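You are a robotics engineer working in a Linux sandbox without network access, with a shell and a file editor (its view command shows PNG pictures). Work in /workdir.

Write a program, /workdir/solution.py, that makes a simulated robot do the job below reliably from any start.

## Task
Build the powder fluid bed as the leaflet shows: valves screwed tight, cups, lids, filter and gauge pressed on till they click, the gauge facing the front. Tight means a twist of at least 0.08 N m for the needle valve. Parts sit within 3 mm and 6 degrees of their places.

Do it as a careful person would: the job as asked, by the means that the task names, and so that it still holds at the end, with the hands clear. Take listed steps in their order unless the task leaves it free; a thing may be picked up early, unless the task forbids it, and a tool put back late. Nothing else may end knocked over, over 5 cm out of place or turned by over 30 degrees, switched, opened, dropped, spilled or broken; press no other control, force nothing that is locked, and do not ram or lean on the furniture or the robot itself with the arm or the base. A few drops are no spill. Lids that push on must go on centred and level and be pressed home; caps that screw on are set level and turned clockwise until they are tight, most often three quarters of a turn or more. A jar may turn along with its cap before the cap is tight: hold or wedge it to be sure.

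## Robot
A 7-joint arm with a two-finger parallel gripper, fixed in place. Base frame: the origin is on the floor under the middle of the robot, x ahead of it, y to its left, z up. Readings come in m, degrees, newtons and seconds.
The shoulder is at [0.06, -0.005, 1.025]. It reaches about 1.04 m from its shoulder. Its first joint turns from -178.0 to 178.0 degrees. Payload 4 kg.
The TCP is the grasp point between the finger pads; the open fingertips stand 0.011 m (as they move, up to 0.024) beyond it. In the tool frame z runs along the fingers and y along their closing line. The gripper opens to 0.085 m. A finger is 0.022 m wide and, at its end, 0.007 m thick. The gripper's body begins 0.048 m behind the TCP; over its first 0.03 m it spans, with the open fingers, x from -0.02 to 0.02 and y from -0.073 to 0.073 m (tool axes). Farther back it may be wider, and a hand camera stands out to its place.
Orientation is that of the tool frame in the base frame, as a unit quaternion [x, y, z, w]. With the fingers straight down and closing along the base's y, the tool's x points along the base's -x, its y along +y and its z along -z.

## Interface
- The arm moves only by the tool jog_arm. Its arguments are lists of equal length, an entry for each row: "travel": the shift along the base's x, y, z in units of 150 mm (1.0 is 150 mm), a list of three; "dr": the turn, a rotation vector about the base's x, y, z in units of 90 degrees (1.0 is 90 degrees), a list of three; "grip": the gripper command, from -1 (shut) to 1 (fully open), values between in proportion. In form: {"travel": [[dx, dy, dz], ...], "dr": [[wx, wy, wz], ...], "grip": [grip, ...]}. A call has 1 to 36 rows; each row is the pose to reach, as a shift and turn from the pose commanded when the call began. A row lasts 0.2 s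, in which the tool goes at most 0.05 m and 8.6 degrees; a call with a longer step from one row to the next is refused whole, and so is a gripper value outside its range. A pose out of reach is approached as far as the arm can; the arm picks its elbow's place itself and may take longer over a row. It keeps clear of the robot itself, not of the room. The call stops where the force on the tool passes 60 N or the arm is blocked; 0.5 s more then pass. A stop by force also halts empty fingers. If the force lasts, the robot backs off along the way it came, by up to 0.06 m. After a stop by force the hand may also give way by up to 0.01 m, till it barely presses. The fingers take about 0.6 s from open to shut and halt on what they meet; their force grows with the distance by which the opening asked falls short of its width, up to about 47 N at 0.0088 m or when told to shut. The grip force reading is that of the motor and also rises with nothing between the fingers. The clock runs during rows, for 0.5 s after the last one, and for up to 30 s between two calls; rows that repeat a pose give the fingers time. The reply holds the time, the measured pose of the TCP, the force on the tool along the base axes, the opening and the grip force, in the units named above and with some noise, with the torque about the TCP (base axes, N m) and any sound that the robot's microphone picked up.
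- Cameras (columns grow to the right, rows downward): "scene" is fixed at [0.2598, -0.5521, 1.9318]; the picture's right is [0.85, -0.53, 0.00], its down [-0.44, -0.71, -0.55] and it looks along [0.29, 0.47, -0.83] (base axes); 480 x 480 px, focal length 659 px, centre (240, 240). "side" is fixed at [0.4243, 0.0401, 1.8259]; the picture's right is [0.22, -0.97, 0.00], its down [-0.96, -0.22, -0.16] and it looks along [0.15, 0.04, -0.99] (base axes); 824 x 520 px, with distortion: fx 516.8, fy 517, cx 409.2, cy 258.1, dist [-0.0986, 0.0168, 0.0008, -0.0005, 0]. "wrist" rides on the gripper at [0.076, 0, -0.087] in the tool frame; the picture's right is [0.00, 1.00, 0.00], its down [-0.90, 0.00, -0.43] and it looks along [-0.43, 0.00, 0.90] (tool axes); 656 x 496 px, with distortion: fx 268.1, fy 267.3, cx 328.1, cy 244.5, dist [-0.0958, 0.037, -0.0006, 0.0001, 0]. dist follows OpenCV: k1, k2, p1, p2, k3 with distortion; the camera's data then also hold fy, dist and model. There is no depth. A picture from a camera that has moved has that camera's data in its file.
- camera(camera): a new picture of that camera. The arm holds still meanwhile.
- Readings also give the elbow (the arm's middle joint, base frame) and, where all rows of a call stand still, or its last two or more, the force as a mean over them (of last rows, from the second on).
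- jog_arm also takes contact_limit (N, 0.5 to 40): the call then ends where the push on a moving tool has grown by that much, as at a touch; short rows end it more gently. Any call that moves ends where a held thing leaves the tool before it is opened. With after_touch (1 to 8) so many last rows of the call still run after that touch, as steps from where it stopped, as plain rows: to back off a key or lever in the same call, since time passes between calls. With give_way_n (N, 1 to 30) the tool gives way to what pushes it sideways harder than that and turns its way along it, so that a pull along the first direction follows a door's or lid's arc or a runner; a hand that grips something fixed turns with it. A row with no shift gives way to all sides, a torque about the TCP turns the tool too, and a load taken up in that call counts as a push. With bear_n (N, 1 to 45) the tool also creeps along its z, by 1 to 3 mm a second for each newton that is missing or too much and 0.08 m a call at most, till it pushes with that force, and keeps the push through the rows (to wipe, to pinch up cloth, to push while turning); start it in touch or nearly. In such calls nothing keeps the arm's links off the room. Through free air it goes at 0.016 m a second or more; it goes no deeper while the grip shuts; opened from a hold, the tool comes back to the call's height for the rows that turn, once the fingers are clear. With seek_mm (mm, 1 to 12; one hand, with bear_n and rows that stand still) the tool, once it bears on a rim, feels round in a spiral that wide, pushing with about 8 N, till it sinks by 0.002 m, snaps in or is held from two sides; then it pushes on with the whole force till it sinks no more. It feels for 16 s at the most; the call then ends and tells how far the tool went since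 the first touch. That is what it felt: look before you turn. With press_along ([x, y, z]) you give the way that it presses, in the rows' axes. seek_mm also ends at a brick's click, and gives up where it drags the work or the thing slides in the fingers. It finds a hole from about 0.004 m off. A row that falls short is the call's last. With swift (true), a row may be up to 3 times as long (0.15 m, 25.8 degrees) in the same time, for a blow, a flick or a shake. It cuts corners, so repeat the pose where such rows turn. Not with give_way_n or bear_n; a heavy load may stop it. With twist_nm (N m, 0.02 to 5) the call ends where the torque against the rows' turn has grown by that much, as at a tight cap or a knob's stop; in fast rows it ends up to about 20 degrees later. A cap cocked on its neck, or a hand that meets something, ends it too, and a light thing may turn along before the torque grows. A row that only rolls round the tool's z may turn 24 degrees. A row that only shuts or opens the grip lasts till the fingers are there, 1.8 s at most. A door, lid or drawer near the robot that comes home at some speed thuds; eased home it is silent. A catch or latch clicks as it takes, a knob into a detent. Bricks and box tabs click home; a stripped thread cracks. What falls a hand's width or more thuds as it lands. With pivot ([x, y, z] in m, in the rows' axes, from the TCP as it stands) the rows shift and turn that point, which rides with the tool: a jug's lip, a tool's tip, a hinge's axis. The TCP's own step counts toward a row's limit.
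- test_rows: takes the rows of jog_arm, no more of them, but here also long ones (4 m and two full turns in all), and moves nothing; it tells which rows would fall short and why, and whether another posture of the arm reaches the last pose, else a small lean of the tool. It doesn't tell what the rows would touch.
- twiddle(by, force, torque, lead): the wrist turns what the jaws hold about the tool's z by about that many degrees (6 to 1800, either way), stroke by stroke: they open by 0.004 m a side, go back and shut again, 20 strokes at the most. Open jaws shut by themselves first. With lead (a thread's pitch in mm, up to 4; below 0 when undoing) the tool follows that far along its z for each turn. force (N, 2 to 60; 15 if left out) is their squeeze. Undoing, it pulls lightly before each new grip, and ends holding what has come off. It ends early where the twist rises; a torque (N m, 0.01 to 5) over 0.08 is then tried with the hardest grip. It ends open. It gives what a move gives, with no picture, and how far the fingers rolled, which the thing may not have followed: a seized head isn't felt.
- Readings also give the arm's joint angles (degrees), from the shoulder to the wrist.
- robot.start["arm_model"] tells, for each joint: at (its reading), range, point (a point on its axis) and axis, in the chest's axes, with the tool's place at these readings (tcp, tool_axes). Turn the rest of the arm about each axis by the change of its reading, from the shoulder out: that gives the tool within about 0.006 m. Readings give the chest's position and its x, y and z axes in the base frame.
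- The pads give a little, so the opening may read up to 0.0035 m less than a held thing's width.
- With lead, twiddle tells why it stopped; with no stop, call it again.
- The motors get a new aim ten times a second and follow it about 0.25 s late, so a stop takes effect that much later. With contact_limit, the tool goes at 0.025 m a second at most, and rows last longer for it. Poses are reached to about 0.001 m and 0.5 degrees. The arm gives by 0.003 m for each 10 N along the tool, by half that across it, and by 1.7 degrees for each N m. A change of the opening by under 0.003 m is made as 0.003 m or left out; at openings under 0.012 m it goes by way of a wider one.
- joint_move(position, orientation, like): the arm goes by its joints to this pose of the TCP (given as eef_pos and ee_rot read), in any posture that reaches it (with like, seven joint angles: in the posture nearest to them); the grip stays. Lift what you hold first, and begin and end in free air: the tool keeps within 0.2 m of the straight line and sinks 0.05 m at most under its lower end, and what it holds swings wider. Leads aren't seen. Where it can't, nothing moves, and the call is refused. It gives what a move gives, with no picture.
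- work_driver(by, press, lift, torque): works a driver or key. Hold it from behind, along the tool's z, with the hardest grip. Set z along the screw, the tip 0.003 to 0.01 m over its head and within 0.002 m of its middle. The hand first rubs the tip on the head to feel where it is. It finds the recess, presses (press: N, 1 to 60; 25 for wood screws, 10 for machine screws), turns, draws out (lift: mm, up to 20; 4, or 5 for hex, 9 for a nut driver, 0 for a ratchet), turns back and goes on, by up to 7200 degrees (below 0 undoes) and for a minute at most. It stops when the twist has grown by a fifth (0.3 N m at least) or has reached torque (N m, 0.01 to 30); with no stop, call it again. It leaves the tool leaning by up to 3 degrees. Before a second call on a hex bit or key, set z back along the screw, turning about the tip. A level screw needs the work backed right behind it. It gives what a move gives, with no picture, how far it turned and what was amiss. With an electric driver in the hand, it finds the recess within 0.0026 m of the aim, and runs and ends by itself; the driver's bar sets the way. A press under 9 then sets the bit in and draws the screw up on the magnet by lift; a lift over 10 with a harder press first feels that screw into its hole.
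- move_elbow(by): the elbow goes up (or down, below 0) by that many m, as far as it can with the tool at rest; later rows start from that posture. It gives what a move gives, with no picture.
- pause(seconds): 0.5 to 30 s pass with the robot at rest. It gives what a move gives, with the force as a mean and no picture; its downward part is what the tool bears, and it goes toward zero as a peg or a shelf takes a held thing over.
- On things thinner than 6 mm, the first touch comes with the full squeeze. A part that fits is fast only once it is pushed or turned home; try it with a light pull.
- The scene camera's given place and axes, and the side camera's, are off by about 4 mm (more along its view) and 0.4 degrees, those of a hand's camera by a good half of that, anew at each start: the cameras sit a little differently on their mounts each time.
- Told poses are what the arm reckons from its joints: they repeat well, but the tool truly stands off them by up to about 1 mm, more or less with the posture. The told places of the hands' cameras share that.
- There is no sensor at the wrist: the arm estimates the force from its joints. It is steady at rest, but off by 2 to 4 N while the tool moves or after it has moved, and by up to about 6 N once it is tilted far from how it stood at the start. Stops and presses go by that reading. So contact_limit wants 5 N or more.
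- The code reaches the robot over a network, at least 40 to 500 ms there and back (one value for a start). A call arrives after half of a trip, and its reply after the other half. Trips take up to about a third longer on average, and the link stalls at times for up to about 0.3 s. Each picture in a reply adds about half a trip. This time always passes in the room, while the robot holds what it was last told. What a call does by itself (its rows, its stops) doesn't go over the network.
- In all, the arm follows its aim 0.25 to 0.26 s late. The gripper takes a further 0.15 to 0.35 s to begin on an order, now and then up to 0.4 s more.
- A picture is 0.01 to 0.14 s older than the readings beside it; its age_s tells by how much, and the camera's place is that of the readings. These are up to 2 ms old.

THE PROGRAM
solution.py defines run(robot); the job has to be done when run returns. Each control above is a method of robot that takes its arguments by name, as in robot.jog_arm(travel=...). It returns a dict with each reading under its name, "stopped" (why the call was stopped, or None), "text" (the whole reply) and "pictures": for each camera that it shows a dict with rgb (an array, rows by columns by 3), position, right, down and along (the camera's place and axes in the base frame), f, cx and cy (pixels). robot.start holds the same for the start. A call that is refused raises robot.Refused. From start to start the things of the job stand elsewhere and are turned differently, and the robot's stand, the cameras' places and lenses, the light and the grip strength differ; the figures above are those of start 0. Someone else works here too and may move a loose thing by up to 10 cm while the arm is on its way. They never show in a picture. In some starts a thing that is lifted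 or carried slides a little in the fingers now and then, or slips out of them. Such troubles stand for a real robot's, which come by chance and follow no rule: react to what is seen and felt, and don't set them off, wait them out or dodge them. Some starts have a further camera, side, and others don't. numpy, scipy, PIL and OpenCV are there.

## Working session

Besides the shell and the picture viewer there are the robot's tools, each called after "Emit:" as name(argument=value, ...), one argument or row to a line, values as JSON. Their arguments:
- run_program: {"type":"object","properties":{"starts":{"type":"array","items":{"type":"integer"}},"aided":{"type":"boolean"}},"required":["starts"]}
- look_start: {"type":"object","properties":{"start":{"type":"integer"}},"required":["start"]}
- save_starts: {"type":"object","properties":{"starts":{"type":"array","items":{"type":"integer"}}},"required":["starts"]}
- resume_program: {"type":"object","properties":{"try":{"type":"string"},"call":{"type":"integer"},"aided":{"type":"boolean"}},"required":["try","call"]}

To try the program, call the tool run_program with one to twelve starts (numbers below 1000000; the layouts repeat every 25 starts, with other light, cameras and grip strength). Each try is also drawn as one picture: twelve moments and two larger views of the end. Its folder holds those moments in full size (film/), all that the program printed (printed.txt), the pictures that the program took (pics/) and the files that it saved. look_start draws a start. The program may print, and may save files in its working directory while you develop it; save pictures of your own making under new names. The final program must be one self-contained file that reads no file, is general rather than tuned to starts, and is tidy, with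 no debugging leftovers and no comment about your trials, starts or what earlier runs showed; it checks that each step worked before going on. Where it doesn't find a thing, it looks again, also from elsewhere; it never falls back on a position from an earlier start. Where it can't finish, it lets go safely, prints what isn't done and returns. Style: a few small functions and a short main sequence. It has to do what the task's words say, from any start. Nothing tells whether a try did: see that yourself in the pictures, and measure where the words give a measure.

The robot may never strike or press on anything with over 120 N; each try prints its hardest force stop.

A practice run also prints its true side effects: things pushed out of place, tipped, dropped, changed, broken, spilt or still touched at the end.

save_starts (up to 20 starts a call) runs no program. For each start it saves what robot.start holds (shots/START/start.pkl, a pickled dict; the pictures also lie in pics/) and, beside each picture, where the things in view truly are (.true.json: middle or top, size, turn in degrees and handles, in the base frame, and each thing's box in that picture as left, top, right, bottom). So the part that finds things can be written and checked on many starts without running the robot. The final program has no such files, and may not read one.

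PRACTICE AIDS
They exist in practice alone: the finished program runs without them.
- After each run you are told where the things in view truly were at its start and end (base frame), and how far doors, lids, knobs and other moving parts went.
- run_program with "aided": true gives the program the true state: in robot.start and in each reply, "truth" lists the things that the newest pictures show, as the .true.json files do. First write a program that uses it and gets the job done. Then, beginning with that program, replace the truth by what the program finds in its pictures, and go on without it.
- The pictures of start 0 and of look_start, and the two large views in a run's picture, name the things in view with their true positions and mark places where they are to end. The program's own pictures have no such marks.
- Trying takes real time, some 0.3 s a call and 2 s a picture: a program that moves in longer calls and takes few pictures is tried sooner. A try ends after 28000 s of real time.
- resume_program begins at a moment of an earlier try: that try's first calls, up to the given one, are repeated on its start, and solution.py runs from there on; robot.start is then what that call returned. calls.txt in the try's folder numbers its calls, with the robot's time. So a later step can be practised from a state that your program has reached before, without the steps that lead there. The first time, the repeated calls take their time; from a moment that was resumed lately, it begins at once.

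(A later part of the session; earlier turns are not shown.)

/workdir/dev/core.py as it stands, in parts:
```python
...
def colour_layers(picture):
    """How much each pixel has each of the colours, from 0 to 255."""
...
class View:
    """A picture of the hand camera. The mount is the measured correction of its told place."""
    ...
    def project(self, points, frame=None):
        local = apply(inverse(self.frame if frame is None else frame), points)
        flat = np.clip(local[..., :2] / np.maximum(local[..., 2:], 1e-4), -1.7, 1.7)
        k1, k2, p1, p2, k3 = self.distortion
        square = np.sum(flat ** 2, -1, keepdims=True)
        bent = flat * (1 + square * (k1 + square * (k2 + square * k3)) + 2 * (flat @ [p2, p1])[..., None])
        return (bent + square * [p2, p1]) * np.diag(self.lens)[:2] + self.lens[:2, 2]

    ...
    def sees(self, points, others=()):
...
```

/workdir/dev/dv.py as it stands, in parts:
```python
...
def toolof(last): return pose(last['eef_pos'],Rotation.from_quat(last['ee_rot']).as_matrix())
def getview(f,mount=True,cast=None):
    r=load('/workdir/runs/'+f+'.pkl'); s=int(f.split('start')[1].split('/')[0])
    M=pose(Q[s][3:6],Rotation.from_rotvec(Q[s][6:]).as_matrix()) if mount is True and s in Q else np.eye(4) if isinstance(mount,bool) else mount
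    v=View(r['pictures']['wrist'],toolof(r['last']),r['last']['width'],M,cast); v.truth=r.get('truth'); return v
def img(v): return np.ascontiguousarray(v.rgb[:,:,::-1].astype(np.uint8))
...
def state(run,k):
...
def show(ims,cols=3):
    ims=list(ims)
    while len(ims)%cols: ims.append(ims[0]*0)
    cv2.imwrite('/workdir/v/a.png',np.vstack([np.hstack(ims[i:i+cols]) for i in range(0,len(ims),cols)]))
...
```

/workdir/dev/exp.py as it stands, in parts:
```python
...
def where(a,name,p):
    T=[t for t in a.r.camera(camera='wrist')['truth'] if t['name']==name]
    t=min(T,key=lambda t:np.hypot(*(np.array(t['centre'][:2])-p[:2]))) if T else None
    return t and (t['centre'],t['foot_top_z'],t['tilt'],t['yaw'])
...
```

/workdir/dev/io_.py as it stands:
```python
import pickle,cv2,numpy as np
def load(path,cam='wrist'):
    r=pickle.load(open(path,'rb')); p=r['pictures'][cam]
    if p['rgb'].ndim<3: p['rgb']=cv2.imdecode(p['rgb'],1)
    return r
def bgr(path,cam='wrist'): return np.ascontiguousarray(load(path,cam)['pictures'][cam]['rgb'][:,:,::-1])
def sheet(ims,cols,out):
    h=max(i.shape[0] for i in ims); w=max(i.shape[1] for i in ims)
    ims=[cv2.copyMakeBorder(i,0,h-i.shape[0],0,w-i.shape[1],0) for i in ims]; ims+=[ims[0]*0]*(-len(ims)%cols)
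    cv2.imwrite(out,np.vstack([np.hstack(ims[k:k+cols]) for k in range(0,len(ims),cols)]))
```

View /workdir/v/a.png

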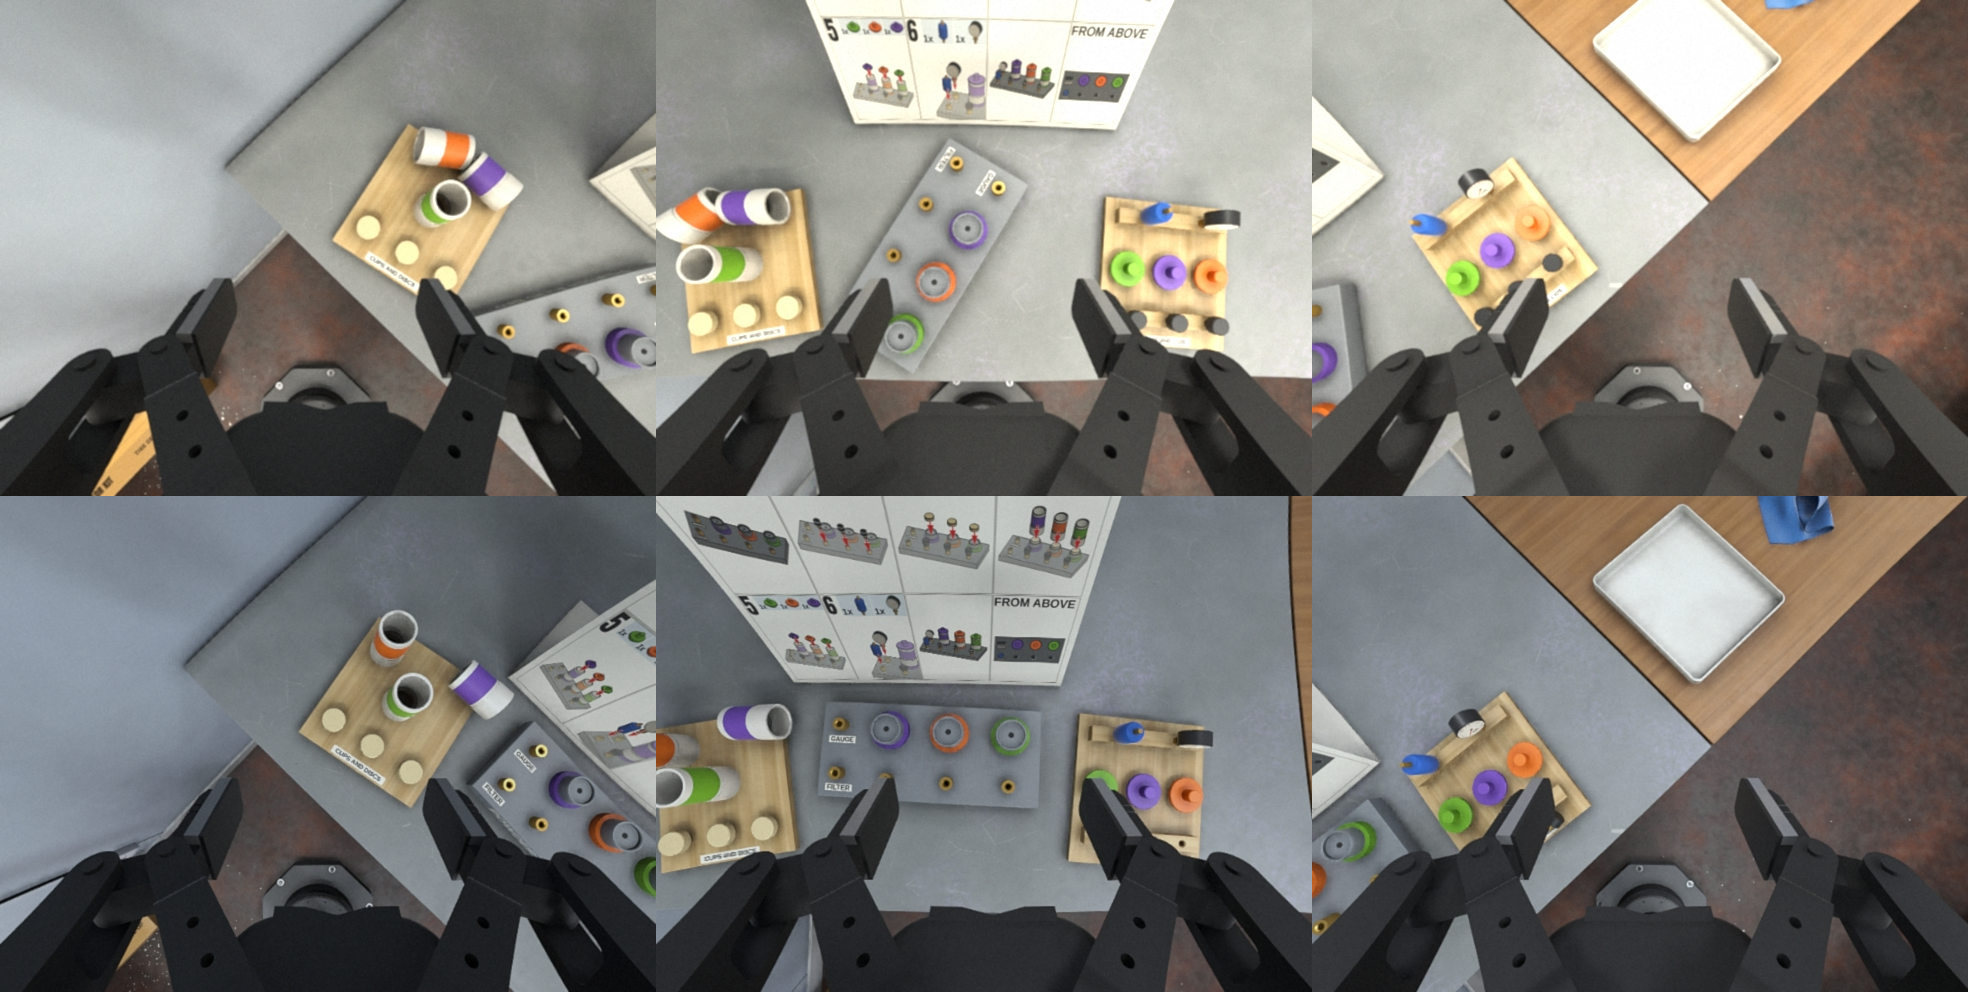

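```bash
cd /workdir && ls shots | tr '\n' ' '; ls shots/$(ls shots | head -1) shots/$(ls shots | head -1)/pics; ls runs | tr '\n' ' '; cat > dev/a.py <<'E'
from dv import *
seen={}
for d in sorted(glob.glob('/workdir/runs/0[12]*')):
    r=d.split('/')[-1]; s=int(r.split('start')[1])
    if s in seen or not os.path.exists(d+'/p002.pkl'): continue
    try: v=getview(r+'/p002',False)
    except Exception as e: continue
    sm=cv2.GaussianBlur(v.rgb.astype(np.float32),(0,0),.7); g=np.median((sm/v.even)[100:200,100:500].reshape(-1,3),0)
    lap=cv2.Laplacian(v.rgb[...,1].astype(np.float32),cv2.CV_32F)
    seen[s]=(round(float(g.mean())),r,v.cast.round(2).tolist(),round(float((v.rgb.max(-1)>250)[v.free].mean()),3),round(float(np.median(abs(lap))),1),round(float(np.percentile(abs(lap),99.5))))
for x in sorted(seen.values()): print(*x)
E
cd dev; python3 a.py
```

```text
0 1 10 11 12 13 14 15 16 17 18 19 2 20 21 22 23 24 3 4 5 6 7 8 9 shots/0:
pics
start.pkl

shots/0/pics:
000_scene.json
000_scene.png
000_scene.true.json
000_side.json
000_side.png
000_side.true.json
000_wrist.json
000_wrist.png
000_wrist.true.json
003_start0 004_start0 005_start0 006_start1 006_start16 006_start2 006_start23 006_start4 006_start6 007_start18 008_start18 009_start18 010_start18 011_start28 011_start30 011_start33 011_start34 011_start35 011_start36 011_start38 011_start39 011_start40 011_start42 011_start44 011_start49 012_start18 013_start18 014_start25 014_start26 014_start27 014_start29 014_start31 014_start32 015_start53 015_start55 015_start58 015_start59 015_start60 015_start61 016_start62 016_start63 016_start64 016_start65 016_start66 016_start67 017_start65 018_start65 019_start65 020_start69 020_start70 020_start71 020_start72 020_start73 020_start74 021_start75 021_start76 021_start77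 021_start79 021_start81 021_start82 021_start93 022_start78 022_start80 022_start83 022_start84 022_start85 022_start86 023_start112 023_start122 97 014_start31 [1.0499999523162842, 0.9900000095367432, 0.9599999785423279] 0.0 4.0 53
97 022_start85 [1.0199999809265137, 1.0, 0.9700000286102295] 0.0 2.0 35
98 020_start72 [1.059999942779541, 1.0099999904632568, 0.9300000071525574] 0.0 3.0 39
100 021_start77 [1.0399999618530273, 1.0, 0.9599999785423279] 0.0 2.0 67
101 021_start76 [1.0199999809265137, 1.0099999904632568, 0.9599999785423279] 0.0 3.0 40
104 014_start25 [1.0399999618530273, 1.0199999809265137, 0.9399999976158142] 0.0 2.0 42
105 016_start64 [0.949999988079071, 1.0199999809265137, 1.0299999713897705] 0.0 3.0 58
107 011_start39 [1.0099999904632568, 1.0099999904632568, 0.9800000190734863] 0.0 3.0 29
111 015_start58 [1.0399999618530273, 1.0, 0.9599999785423279] 0.0 2.0 113
113 020_start70 [1.0, 1.0, 1.0] 0.0 3.0 73
115 016_start63 [1.0399999618530273, 1.0, 0.9599999785423279] 0.0 3.0 50
115 020_start69 [1.0199999809265137, 1.0, 0.9800000190734863] 0.001 3.0 63
115 020_start74 [1.0, 1.0099999904632568, 0.9900000095367432] 0.0 3.0 62
117 014_start32 [1.059999942779541, 1.0099999904632568, 0.9300000071525574] 0.0 2.0 36
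117 022_start80 [1.0700000524520874, 1.0, 0.9399999976158142] 0.002 6.0 77
120 022_start86 [1.0, 1.0099999904632568, 0.9900000095367432] 0.0 2.0 60
121 015_start61 [1.1100000143051147, 1.0099999904632568, 0.8799999952316284] 0.0 2.0 70
122 011_start49 [1.0499999523162842, 1.0099999904632568, 0.9399999976158142] 0.002 5.0 37
122 015_start55 [1.0099999904632568, 1.0199999809265137, 0.9700000286102295] 0.0 4.0 91
122 016_start62 [1.0099999904632568, 1.0099999904632568, 0.9700000286102295] 0.0 3.0 50
122 016_start67 [1.0, 1.0099999904632568, 0.9900000095367432] 0.0 6.0 39
122 020_start71 [1.0800000429153442, 1.0199999809265137, 0.8999999761581421] 0.0 3.0 56
125 011_start30 [1.0199999809265137, 1.0099999904632568, 0.9700000286102295] 0.003 4.0 119
125 021_start93 [1.0700000524520874, 1.0099999904632568, 0.9200000166893005] 0.0 5.0 66
126 011_start28 [1.0499999523162842, 1.0, 0.9399999976158142] 0.0 5.0 57
126 016_start65 [1.0299999713897705, 1.0099999904632568, 0.9700000286102295] 0.001 5.0 52
127 011_start42 [1.0499999523162842, 1.0099999904632568, 0.9399999976158142] 0.001 4.0 49
127 014_start27 [1.0800000429153442, 1.0099999904632568, 0.9200000166893005] 0.024 3.0 70
128 015_start53 [1.0199999809265137, 1.0099999904632568, 0.9700000286102295] 0.0 4.0 89
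128 020_start73 [1.0199999809265137, 1.0, 0.9800000190734863] 0.002 5.0 65
131 011_start38 [1.0199999809265137, 1.0099999904632568, 0.9700000286102295] 0.0 3.0 55
131 022_start84 [1.0700000524520874, 1.0099999904632568, 0.9300000071525574] 0.002 3.0 43
132 022_start83 [0.949999988079071, 1.0, 1.0399999618530273] 0.0 4.0 69
133 011_start35 [1.0199999809265137, 1.0, 0.9800000190734863] 0.003 3.0 55
133 014_start26 [1.0, 0.9900000095367432, 1.0099999904632568] 0.002 3.0 76
135 021_start81 [1.0099999904632568, 1.0, 0.9900000095367432] 0.002 3.0 38
137 011_start34 [0.9700000286102295, 1.0099999904632568, 1.0199999809265137] 0.0 4.0 63
138 015_start60 [1.059999942779541, 0.9900000095367432, 0.949999988079071] 0.04 2.0 79
140 021_start75 [1.059999942779541, 0.9900000095367432, 0.949999988079071] 0.0 6.0 37
140 021_start79 [1.0099999904632568, 1.0299999713897705, 0.9700000286102295] 0.001 5.0 111
142 011_start40 [1.0, 1.0199999809265137, 0.9800000190734863] 0.0 2.0 73
143 011_start44 [1.0499999523162842, 1.0, 0.949999988079071] 0.013 4.0 66
143 021_start82 [1.0299999713897705, 1.0199999809265137, 0.949999988079071] 0.007 2.0 55
144 011_start36 [1.0399999618530273, 1.0099999904632568, 0.949999988079071] 0.003 3.0 51
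148 014_start29 [1.0499999523162842, 1.0199999809265137, 0.9399999976158142] 0.043 3.0 101
149 016_start66 [1.0800000429153442, 1.0099999904632568, 0.9100000262260437] 0.044 5.0 42
150 012_start18 [1.0199999809265137, 1.0, 0.9900000095367432] 0.0 5.0 116
151 015_start59 [0.9900000095367432, 0.9900000095367432, 1.0199999809265137] 0.004 3.0 40
159 011_start33 [1.0700000524520874, 1.0099999904632568, 0.9200000166893005] 0.022 3.0 78
186 022_start78 [1.0099999904632568, 1.0099999904632568, 0.9800000190734863] 0.158 4.0 58
```

```bash
cd /workdir/dev && cat > a.py <<'E'
from dv import *
for r in ('022_start78','011_start33','016_start66','014_start29','022_start83','022_start85'):
  print(r)
  for k in (0,2,4):
    try: v,sc=state(r,k)
    except Exception as e: print(e); break
    T=[t for t in v.truth if t['name'] in('porous disc',)]+[t for t in v.truth if t['name']=='cup lid']
    out=[]
    for t in T:
        c=np.array(t['centre'])+([0,0,.005] if 'disc' in t['name'] else [.015,0,-.002])
        if not v.sees(c[None])[0]: continue
        q=v.project(c).round().astype(int); rgb=v.rgb[q[1]-1:q[1]+2,q[0]-1:q[0]+2].reshape(-1,3).mean(0); e=v.even[q[1],q[0]]
        hsv=cv2.cvtColor(e[None,None],cv2.COLOR_RGB2HSV)[0,0]
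        if 'lid' in t['name'] and not 5<hsv[0]<45: continue
        out.append(f"{t['name'][-4:]} {rgb.round().astype(int).tolist()} h{hsv[0]:.0f} s{hsv[1]:.2f} v{hsv[2]:.2f}")
    print('  ',k,*out[:4],sep=' | ')
E
python3 a.py
```

```text
022_start78
   | 0 | disc [254, 252, 189] h56 s0.23 v1.56 | disc [254, 253, 193] h57 s0.21 v1.56 | disc [255, 253, 190] h57 s0.22 v1.57
   | 2 | disc [255, 255, 201] h59 s0.18 v1.35 | disc [255, 255, 205] h58 s0.16 v1.35 | disc [255, 255, 206] h59 s0.16 v1.35 |  lid [253, 159, 81] h27 s0.67 v1.34
   | 4 |  lid [255, 211, 138] h36 s0.44 v1.24
011_start33
[Errno 2] No such file or directory: '/workdir/runs/011_start33/s012.pkl'
016_start66
   | 0 | disc [219, 189, 133] h43 s0.29 v1.53 | disc [226, 197, 141] h44 s0.27 v1.57 | disc [229, 201, 142] h45 s0.27 v1.60
   | 2 | disc [242, 209, 148] h42 s0.28 v1.51 | disc [246, 212, 151] h42 s0.27 v1.52 |  lid [246, 122, 57] h21 s0.72 v1.53
   | 4 |  lid [237, 112, 45] h22 s0.78 v1.38
014_start29
   | 0 | disc [220, 195, 141] h41 s0.28 v1.71 | disc [229, 203, 147] h42 s0.28 v1.78
   | 2 | disc [223, 198, 142] h41 s0.29 v1.44 | disc [232, 206, 148] h42 s0.28 v1.50 | disc [240, 213, 154] h41 s0.28 v1.55 |  lid [253, 139, 72] h22 s0.68 v1.64
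   | 4 |  lid [253, 141, 73] h22 s0.68 v1.55
022_start83
   | 0 | disc [201, 194, 157] h42 s0.29 v1.79 | disc [201, 194, 157] h43 s0.29 v1.78 | disc [202, 195, 158] h43 s0.28 v1.79
   | 2 | disc [201, 193, 156] h41 s0.29 v1.60 | disc [203, 195, 158] h41 s0.29 v1.62 | disc [206, 198, 161] h42 s0.28 v1.63 |  lid [199, 113, 70] h19 s0.68 v1.59
   | 4 |  lid [217, 118, 60] h21 s0.75 v1.55
022_start85
   | 0 | disc [176, 156, 117] h41 s0.29 v1.79 | disc [131, 117, 89] h41 s0.28 v1.35
   | 2 | disc [172, 153, 114] h41 s0.30 v1.72 | disc [174, 154, 115] h41 s0.30 v1.74 |  lid [177, 83, 33] h21 s0.80 v1.77
   | 4 |  lid [226, 127, 75] h21 s0.65 v1.91
```

Emit:
save_starts(
  starts=[200,201,202,203,204,205,206,207,208,209,210,211,212,213,214,215,216,217,218,219],
)

```text
shots/200: start.pkl, pics/000_scene.true.json, pics/000_wrist.true.json, pics/000_side.true.json
shots/201: start.pkl, pics/000_scene.true.json, pics/000_wrist.true.json, pics/000_side.true.json
shots/202: start.pkl, pics/000_scene.true.json, pics/000_wrist.true.json, pics/000_side.true.json
shots/203: start.pkl, pics/000_scene.true.json, pics/000_wrist.true.json, pics/000_side.true.json
shots/204: start.pkl, pics/000_scene.true.json, pics/000_wrist.true.json, pics/000_side.true.json
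shots/205: start.pkl, pics/000_scene.true.json, pics/000_wrist.true.json, pics/000_side.true.json
shots/206: start.pkl, pics/000_scene.true.json, pics/000_wrist.true.json, pics/000_side.true.json
shots/207: start.pkl, pics/000_scene.true.json, pics/000_wrist.true.json, pics/000_side.true.json
shots/208: start.pkl, pics/000_scene.true.json, pics/000_wrist.true.json, pics/000_side.true.json
shots/209: start.pkl, pics/000_scene.true.json, pics/000_wrist.true.json, pics/000_side.true.json
shots/210: start.pkl, pics/000_scene.true.json, pics/000_wrist.true.json, pics/000_side.true.json
shots/211: start.pkl, pics/000_scene.true.json, pics/000_wrist.true.json, pics/000_side.true.json
shots/212: start.pkl, pics/000_scene.true.json, pics/000_wrist.true.json, pics/000_side.true.json
shots/213: start.pkl, pics/000_scene.true.json, pics/000_wrist.true.json, pics/000_side.true.json
shots/214: start.pkl, pics/000_scene.true.json, pics/000_wrist.true.json, pics/000_side.true.json
shots/215: start.pkl, pics/000_scene.true.json, pics/000_wrist.true.json, pics/000_side.true.json
shots/216: start.pkl, pics/000_scene.true.json, pics/000_wrist.true.json, pics/000_side.true.json
shots/217: start.pkl, pics/000_scene.true.json, pics/000_wrist.true.json, pics/000_side.true.json
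shots/218: start.pkl, pics/000_scene.true.json, pics/000_wrist.true.json, pics/000_side.true.json
shots/219: start.pkl, pics/000_scene.true.json, pics/000_wrist.true.json, pics/000_side.true.json
```

Emit:
save_starts(
  starts=[220,221,222,223,224,225,226,227,228,229,230,231,232,233,234,235,236,237,238,239],
)

```text
shots/220: start.pkl, pics/000_scene.true.json, pics/000_wrist.true.json, pics/000_side.true.json
shots/221: start.pkl, pics/000_scene.true.json, pics/000_wrist.true.json, pics/000_side.true.json
shots/222: start.pkl, pics/000_scene.true.json, pics/000_wrist.true.json, pics/000_side.true.json
shots/223: start.pkl, pics/000_scene.true.json, pics/000_wrist.true.json, pics/000_side.true.json
shots/224: start.pkl, pics/000_scene.true.json, pics/000_wrist.true.json, pics/000_side.true.json
shots/225: start.pkl, pics/000_scene.true.json, pics/000_wrist.true.json, pics/000_side.true.json
shots/226: start.pkl, pics/000_scene.true.json, pics/000_wrist.true.json, pics/000_side.true.json
shots/227: start.pkl, pics/000_scene.true.json, pics/000_wrist.true.json, pics/000_side.true.json
shots/228: start.pkl, pics/000_scene.true.json, pics/000_wrist.true.json, pics/000_side.true.json
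shots/229: start.pkl, pics/000_scene.true.json, pics/000_wrist.true.json, pics/000_side.true.json
shots/230: start.pkl, pics/000_scene.true.json, pics/000_wrist.true.json, pics/000_side.true.json
shots/231: start.pkl, pics/000_scene.true.json, pics/000_wrist.true.json, pics/000_side.true.json
shots/232: start.pkl, pics/000_scene.true.json, pics/000_wrist.true.json, pics/000_side.true.json
shots/233: start.pkl, pics/000_scene.true.json, pics/000_wrist.true.json, pics/000_side.true.json
shots/234: start.pkl, pics/000_scene.true.json, pics/000_wrist.true.json, pics/000_side.true.json
shots/235: start.pkl, pics/000_scene.true.json, pics/000_wrist.true.json, pics/000_side.true.json
shots/236: start.pkl, pics/000_scene.true.json, pics/000_wrist.true.json, pics/000_side.true.json
shots/237: start.pkl, pics/000_scene.true.json, pics/000_wrist.true.json, pics/000_side.true.json
shots/238: start.pkl, pics/000_scene.true.json, pics/000_wrist.true.json, pics/000_side.true.json
shots/239: start.pkl, pics/000_scene.true.json, pics/000_wrist.true.json, pics/000_side.true.json
```

Emit:
save_starts(
  starts=[240,241,242,243,244,245,246,247,248,249,250,251,252,253,254,255,256,257,258,78],
)

```text
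shots/240: start.pkl, pics/000_scene.true.json, pics/000_wrist.true.json, pics/000_side.true.json
shots/241: start.pkl, pics/000_scene.true.json, pics/000_wrist.true.json, pics/000_side.true.json
shots/242: start.pkl, pics/000_scene.true.json, pics/000_wrist.true.json, pics/000_side.true.json
shots/243: start.pkl, pics/000_scene.true.json, pics/000_wrist.true.json, pics/000_side.true.json
shots/244: start.pkl, pics/000_scene.true.json, pics/000_wrist.true.json, pics/000_side.true.json
shots/245: start.pkl, pics/000_scene.true.json, pics/000_wrist.true.json, pics/000_side.true.json
shots/246: start.pkl, pics/000_scene.true.json, pics/000_wrist.true.json, pics/000_side.true.json
shots/247: start.pkl, pics/000_scene.true.json, pics/000_wrist.true.json, pics/000_side.true.json
shots/248: start.pkl, pics/000_scene.true.json, pics/000_wrist.true.json, pics/000_side.true.json
shots/249: start.pkl, pics/000_scene.true.json, pics/000_wrist.true.json, pics/000_side.true.json
shots/250: start.pkl, pics/000_scene.true.json, pics/000_wrist.true.json, pics/000_side.true.json
shots/251: start.pkl, pics/000_scene.true.json, pics/000_wrist.true.json, pics/000_side.true.json
shots/252: start.pkl, pics/000_scene.true.json, pics/000_wrist.true.json, pics/000_side.true.json
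shots/253: start.pkl, pics/000_scene.true.json, pics/000_wrist.true.json, pics/000_side.true.json
shots/254: start.pkl, pics/000_scene.true.json, pics/000_wrist.true.json, pics/000_side.true.json
shots/255: start.pkl, pics/000_scene.true.json, pics/000_wrist.true.json, pics/000_side.true.json
shots/256: start.pkl, pics/000_scene.true.json, pics/000_wrist.true.json, pics/000_side.true.json
shots/257: start.pkl, pics/000_scene.true.json, pics/000_wrist.true.json, pics/000_side.true.json
shots/258: start.pkl, pics/000_scene.true.json, pics/000_wrist.true.json, pics/000_side.true.json
shots/78: start.pkl, pics/000_scene.true.json, pics/000_wrist.true.json, pics/000_side.true.json
```

```bash
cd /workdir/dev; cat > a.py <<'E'
from dv import *
out=[]
for d in glob.glob('/workdir/shots/*'):
    s=int(d.split('/')[-1]); r=pickle.load(open(d+'/start.pkl','rb'))
    v=View(r['pictures']['wrist'],toolof(r),r['width'],np.eye(4))
    sm=cv2.GaussianBlur(v.rgb.astype(np.float32),(0,0),.7); g=np.median((sm/np.maximum(v.even,1e-6))[100:200,100:500].reshape(-1,3),0)
    out.append((round(float(g.mean())),s,[round(float(x),2) for x in v.cast],round(float((v.rgb.max(-1)>250)[v.free].mean()),3),img(v)))
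out.sort(key=lambda o:o[0])
print(*(f'{o[1]}:{o[0]}/{o[3]}' for o in out))
print('cast',sorted((o[2][0]-o[2][2],o[1]) for o in out)[:3],sorted((round(o[2][0]-o[2][2],2),o[1]) for o in out)[-4:])
show([cv2.putText(cv2.resize(o[4],None,fx=.5,fy=.5),str(o[1]),(5,20),0,.7,(0,0,255),2) for o in out[:4]+out[-8:]],4)
E
python3 a.py
```

```text
11:85/0.0 1:90/0.0 238:94/0.0 206:98/0.0 229:100/0.0 12:101/0.0 218:105/0.0 247:106/0.0 250:107/0.0 233:108/0.0 207:109/0.0 245:110/0.0 211:110/0.0 204:112/0.0 215:112/0.0 205:113/0.0 242:113/0.0 219:114/0.0 256:114/0.0 248:114/0.0 220:114/0.0 251:115/0.0 246:115/0.0 212:116/0.001 254:116/0.0 234:118/0.0 10:118/0.0 3:119/0.0 202:119/0.0 201:119/0.0 24:119/0.0 22:119/0.0 241:119/0.001 227:120/0.002 2:120/0.0 235:120/0.001 208:120/0.0 20:121/0.001 221:122/0.0 4:122/0.001 203:123/0.0 15:123/0.0 21:125/0.001 19:125/0.001 226:125/0.0 240:125/0.0 213:126/0.001 216:126/0.0 209:128/0.041 23:130/0.002 232:131/0.0 228:131/0.0 231:132/0.001 223:132/0.001 225:133/0.0 7:134/0.013 0:135/0.002 214:135/0.002 230:137/0.003 17:137/0.0 249:137/0.0 239:138/0.0 8:138/0.003 13:138/0.004 16:139/0.0 217:140/0.008 258:143/0.002 243:144/0.003 237:144/0.002 14:146/0.0 5:147/0.017 9:147/0.004 210:147/0.003 252:147/0.0 244:147/0.005 222:148/0.025 18:149/0.006 200:154/0.004 236:155/0.021 257:162/0.021 253:168/0.007 6:171/0.002 255:173/0.048 224:173/0.04 78:186/0.048
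cast [(-0.09000000000000008, 228), (-0.08000000000000007, 20), (-0.050000000000000044, 234)] [(0.2, 255), (0.21, 233), (0.26, 8), (0.28, 209)]
```

View /workdir/v/a.png

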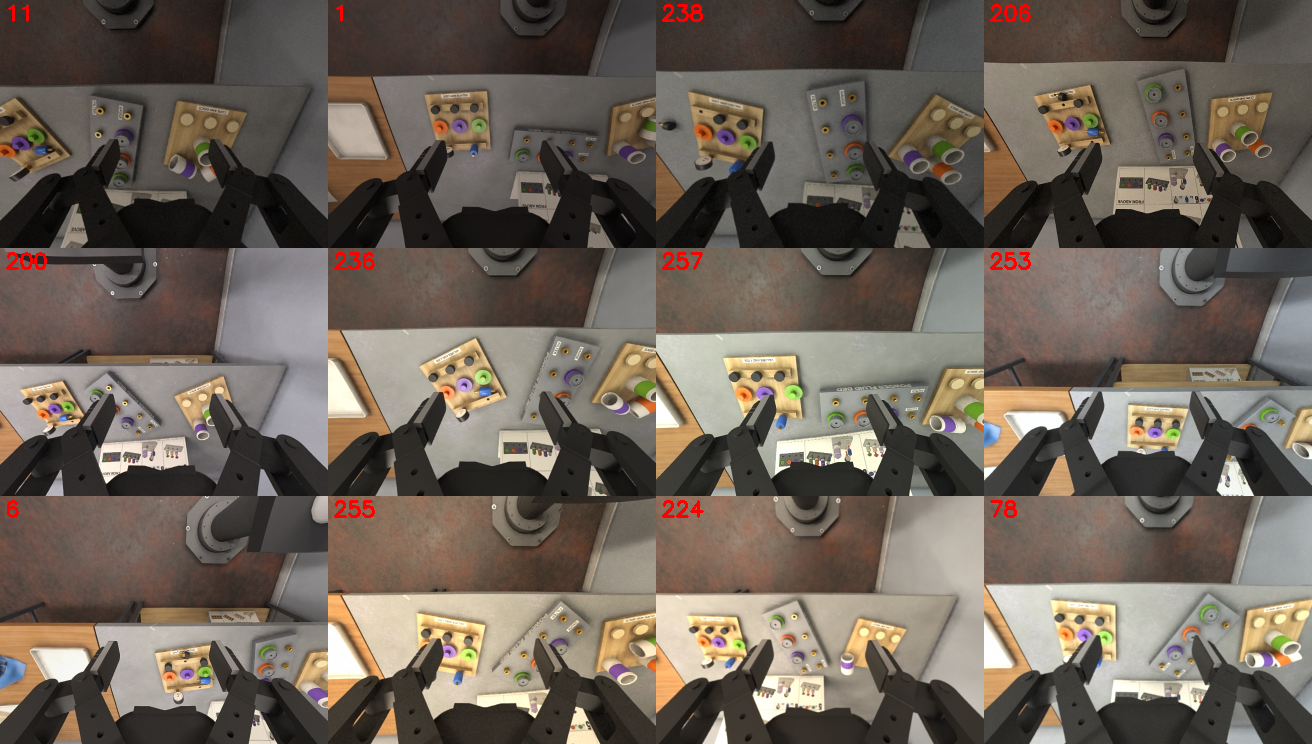

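```bash
cd /workdir && python3 dev/dig.py 022_start80 022_start84 022_start85 022_start86 | cut -c1-170 | awk '{k=$0; sub(/^[0-9 ]+/,"",k); gsub(/[0-9.]+s /,"",k); c[k]++; if(c[k]<=2 || /^==/)print}' | head -130; grep -h "left the tool" runs/0[12]*/log.txt | grep -o "^#[0-9]* jog_a[0-9]* t[0-9]* p\[[^]]*\]\|stopped in row.*" | paste - - | cut -c1-150
```

```text
== 022_start80
 #217 j2 p[607.4,-226.9,885.6] F[2.1,-1.4,-0.2]  w0.0   ['heard: thud,thud']
217 TESTDROP valve [ 607. -227.  886.]
217 RECOVER Mishap('the arm was stopped on its way')
228 SEARCH 4s mount [ 1.4  1.7 -2.6]
228 valve NONE
249 SEARCH 4s mount [ 1.4  1.7 -2.6]
249 valve NONE
269 RECOVER Mishap('not found: valve')
312 RECOVER Mishap('not found: valve')
355 valve [602.9,312.8,787.7] [0.62,0.94,0.99] err[101.9,393.8,4.7] tilt 19/0
359 track valve [602.9,312.8,787.7] moved inf agr [0.43,0.98,0.75]
385 valve [536.8,241.5,777.9] [0.58,0.65,0.58] err[35.8,322.5,-5.1] tilt 85/0
 #397 j23 p[461.2,-187.2,880.4] F[1.3,0.9,0.7]  w58.1   ['heard: thud']
398 TESTDROP green cup [ 461. -187.  880.]
398 RECOVER Mishap('the arm was stopped on its way')
409 PLAN 0.9s cost 11.5 valve [536.8,241.5,777.9] pitch 75 w25 open 41 holdcost 2.2 -> None [670.0,42.0,753.0] tilt 90
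413 track valve [536.8,241.5,777.9] moved inf agr [0.26,0.0,1.0]
413 look False 0.7s valve NONE
439 valve [586.1,-176.8,751.9] [0.59,0.85,0.66] err[16.1,-46.8,-31.1] tilt 85/0
443 track green lid [576.9,-305.3,764.4] moved inf agr [0.23,0.63,1.0]
469 track green cup [670.9,25.3,766.6] moved inf agr [0.27,0.76,1.0]
469 look False 0.3s green cup NONE
475 PLAN 1.0s cost inf
483 DRAG None
489 PLAN 1.7s cost inf
489 RECOVER Mishap('the hand cannot get at the valve')
492 RECOVER Mishap('the hand cannot get at the valve')
== 022_start84
354 TESTDROP disc [748.  84. 867.]
365 SEARCH 1s mount [ 0.6 -1.   8.4]
365 disc [632.8,-234.6,753.3] [0.77,0.81,0.26] err[-32.2,-327.6,-37.7] tilt 90/0
 #376 j14 p[737.8,111.4,867.1] F[0.3,1.2,-1.3]  w43.1   ['heard: thud']
377 TESTDROP disc [737. 111. 867.]
388 SEARCH 1s mount [ 0.6 -1.   8.4]
408 track disc [750.4,84.6,792.1] moved inf agr [0.44,0.99,1.0]
408 look False 0.8s disc NONE
410 look True 0.7s base [718.0,56.9,770.1] err[1.0,-1.1,0.1] tilt 0/0 disc NONE
416 SITS False disc [-0.8,-0.3,10.0] 0
436 track disc [750.2,84.3,792.1] moved inf agr [0.46,0.98,1.0]
436 look False 0.7s disc NONE
438 look True 0.7s base [717.8,56.8,769.9] err[0.8,-1.2,-0.1] tilt 0/0 disc NONE
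444 SITS False disc [-0.2,-0.3,10.6] 0
464 RECOVER Mishap('the hand cannot get at the disc')
467 RECOVER Mishap('the hand cannot get at the disc')
== 022_start85
48 SEARCH 6s mount [2.3 3.8 0.4]
 #147 j12 p[632.0,-41.6,884.8] F[-2.2,-0.9,-1.3]  w34.3   ['heard: thud']
148 TESTDROP valve [632. -41. 884.]
159 SEARCH 4s mount [2.3 3.8 0.4]
172 TESTDROP valve [625.  72. 884.]
183 valve [650.3,25.5,757.2] [0.72,0.91,0.38] err[12.3,-33.5,-22.8] tilt 111/104
183 PLAN 3.2s cost 16.7 valve [602.1,-380.7,764.4] pitch 98 w14 open 30 holdcost 5.1 -> None [612.0,-155.0,753.0] tilt 90
195 TESTDROP valve [ 603. -214.  878.]
206 valve [642.0,48.9,766.2] [0.96,0.95,0.83] err[4.0,-10.1,-13.8] tilt 17/104
210 look True 0.8s valve [641.8,50.6,764.7] err[3.8,-8.4,-15.3] tilt 17/104
212 track valve [641.8,50.6,764.7] moved inf agr [0.49,0.82,0.97]
212 look False 0.4s valve NONE
218 valve [640.6,45.4,771.3] [0.66,0.72,1.0] err[2.6,-13.6,-8.7] tilt 28/104
223 look True 0.7s valve [640.3,45.7,770.4] err[2.3,-13.3,-9.6] tilt 28/104
225 look True 0.7s valve [640.3,46.1,770.9] err[2.3,-12.9,-9.1] tilt 28/104
231 TESTDROP valve [636.  73. 885.]
242 PLAN 3.4s cost 14.6 valve [717.5,61.3,776.8] pitch 90 w34 open 50 holdcost 5.2 -> None [595.0,-138.0,753.0] tilt 90
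263 track valve [595.0,-155.3,752.1] moved inf agr [0.34,0.51,1.0]
368 DRAG None
394 valve [734.0,356.7,777.7] [0.62,0.94,0.94] err[19.0,271.7,-5.3] tilt 21/0
398 track valve [734.0,356.7,777.7] moved inf agr [0.34,0.96,0.92]
424 valve [727.0,233.9,779.7] [0.61,0.96,1.0] err[12.0,148.9,-3.3] tilt 16/0
436 track base [673.5,39.0,769.7] moved 6.8 agr [0.84,0.88,0.75] err[0.8,-0.2,-0.3] tilt 0/0
450 track valve [730.7,234.1,779.8] moved inf agr [0.08,0.0,1.0]
496 valve [595.8,-152.1,775.6] [0.58,0.97,1.0] err[-36.2,-217.1,-7.4] tilt 20/0
500 track valve [595.8,-152.1,775.6] moved inf agr [0.27,0.98,0.92]
526 valve [596.7,-151.5,768.6] [0.68,0.95,1.0] err[-35.3,-216.5,-14.4] tilt 36/0
550 track valve [599.8,-150.6,768.7] moved inf agr [0.09,0.37,1.0]
682 valve [728.4,353.5,777.9] [0.76,0.91,0.47] err[13.4,268.5,-5.1] tilt 0/0
686 track valve [728.4,353.5,777.9] moved inf agr [0.44,0.96,0.99]
732 valve [727.6,354.0,777.6] [0.71,0.86,0.51] err[12.6,269.0,-5.4] tilt 8/0
736 track valve [727.6,354.0,777.6] moved inf agr [0.19,0.96,0.98]
782 valve [728.1,353.0,777.1] [0.69,0.87,0.47] err[13.1,268.0,-5.9] tilt 13/0
786 track valve [728.1,353.0,777.1] moved inf agr [0.2,0.98,0.92]
832 valve [726.5,353.4,778.6] [0.7,0.87,0.5] err[11.5,268.4,-4.4] tilt 12/0
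836 track valve [726.5,353.4,778.6] moved inf agr [0.2,0.97,0.92]
882 valve [726.3,352.2,780.1] [0.69,0.87,0.48] err[11.3,267.2,-2.9] tilt 9/0
886 track valve [726.3,352.2,780.1] moved inf agr [0.39,0.99,0.98]
932 valve [665.3,289.8,777.1] [0.66,0.94,0.67] err[-49.7,204.8,-5.9] tilt 14/0
936 track valve [665.3,289.8,777.1] moved inf agr [0.44,0.98,0.69]
982 valve [665.3,290.2,777.2] [0.66,0.9,0.74] err[-49.7,205.2,-5.8] tilt 15/0
988 track valve [665.3,290.2,777.2] moved inf agr [0.45,0.98,0.67]
== 022_start86
356 TESTDROP disc [785. 137. 868.]
367 SEARCH 0s mount [-0.6 -3.1  2.6]
367 disc NONE
387 SEARCH 1s mount [-0.6 -3.1  2.6]
387 disc NONE
407 RECOVER Mishap('not found: disc')
450 RECOVER Mishap('not found: disc')
#274 jog_a6 t667 p[457.8,103.9,877.4]	stopped in row 4: the held thing left the tool; the commanded pose is ']
#303 jog_a6 t714 p[616.2,49.1,874.6]	stopped in row 5: the held thing left the tool; the commanded pose is ']
#324 jog_a16 t751 p[526.1,275.7,925.0]	stopped in row 9: the held thing left the tool; the commanded pose is ']
#300 jog_a15 t628 p[651.0,169.8,867.1]	stopped in row 9: the held thing left the tool; the commanded pose is ']
#328 jog_a14 t694 p[708.5,175.9,866.9]	stopped in row 10: the held thing left the tool; the commanded pose is']
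#388 jog_a15 t786 p[734.5,319.0,904.2]	stopped in row 5: the held thing left the tool; the commanded pose is ']
#463 jog_a24 t873 p[665.9,249.2,899.3]	stopped in row 6: the held thing left the tool; the commanded pose is ']
#347 jog_a1 t750 p[763.8,-136.7,828.0]	stopped in row 1: the held thing left the tool; the commanded pose is ']
#479 jog_a21 t989 p[762.8,194.0,896.1]	stopped in row 4: the held thing left the tool; the commanded pose is ']
#548 jog_a7 t1123 p[804.7,16.5,864.9]	stopped in row 1: the held thing left the tool; the commanded pose is ']
#647 jog_a6 t1296 p[736.2,111.5,847.6]	stopped in row 6: the held thing left the tool; the commanded pose is ']
#357 jog_a18 t732 p[657.5,380.9,903.7]	stopped in row 5: the held thing left the tool; the commanded pose is ']
#147 jog_a16 t386 p[649.9,-103.5,885.2]	stopped in row 14: the held thing left the tool; the commanded pose is']
#278 jog_a17 t713 p[539.7,-164.2,871.0]	stopped in row 15: the held thing left the tool; the commanded pose is']
```

```bash
cd /workdir/dev && cat > a.py <<'E'
from dv import *
r='022_start78'
PAL={'orange':(0,100,255),'wood':(30,80,130),'cream':(0,255,255),'paper':(255,255,255),'brass':(0,160,160),'green':(0,200,0),'purple':(200,0,160),'blue':(255,0,0)}
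def paint(L):
    im=np.zeros(L['wood'].shape+(3,),np.float32)
    for c in ('wood','paper','cream','orange','green','purple','blue'):
        a=(L[c]>127)[...,None]; im=np.where(a,PAL[c],im)
    return im.astype(np.uint8)
ims=[]
for k in (2,4,7):
    v,sc=state(r,k); clipped=cv2.GaussianBlur(v.rgb.astype(np.float32),(0,0),.7)>246
    Ls=[colour_layers((v.even*np.where(clipped,[1+g,1+.6*g,1],1)).astype(np.float32)) for g in (0,.1,.2)]
    ims+=[img(v)[:380],paint(Ls[0])[:380],paint({c:np.max([L[c] for L in Ls],0) for c in Ls[0]})[:380]]
show(ims)
t=time.time(); colour_layers(v.even); print(time.time()-t)
E
python3 a.py
```

```text
0.023273468017578125
```

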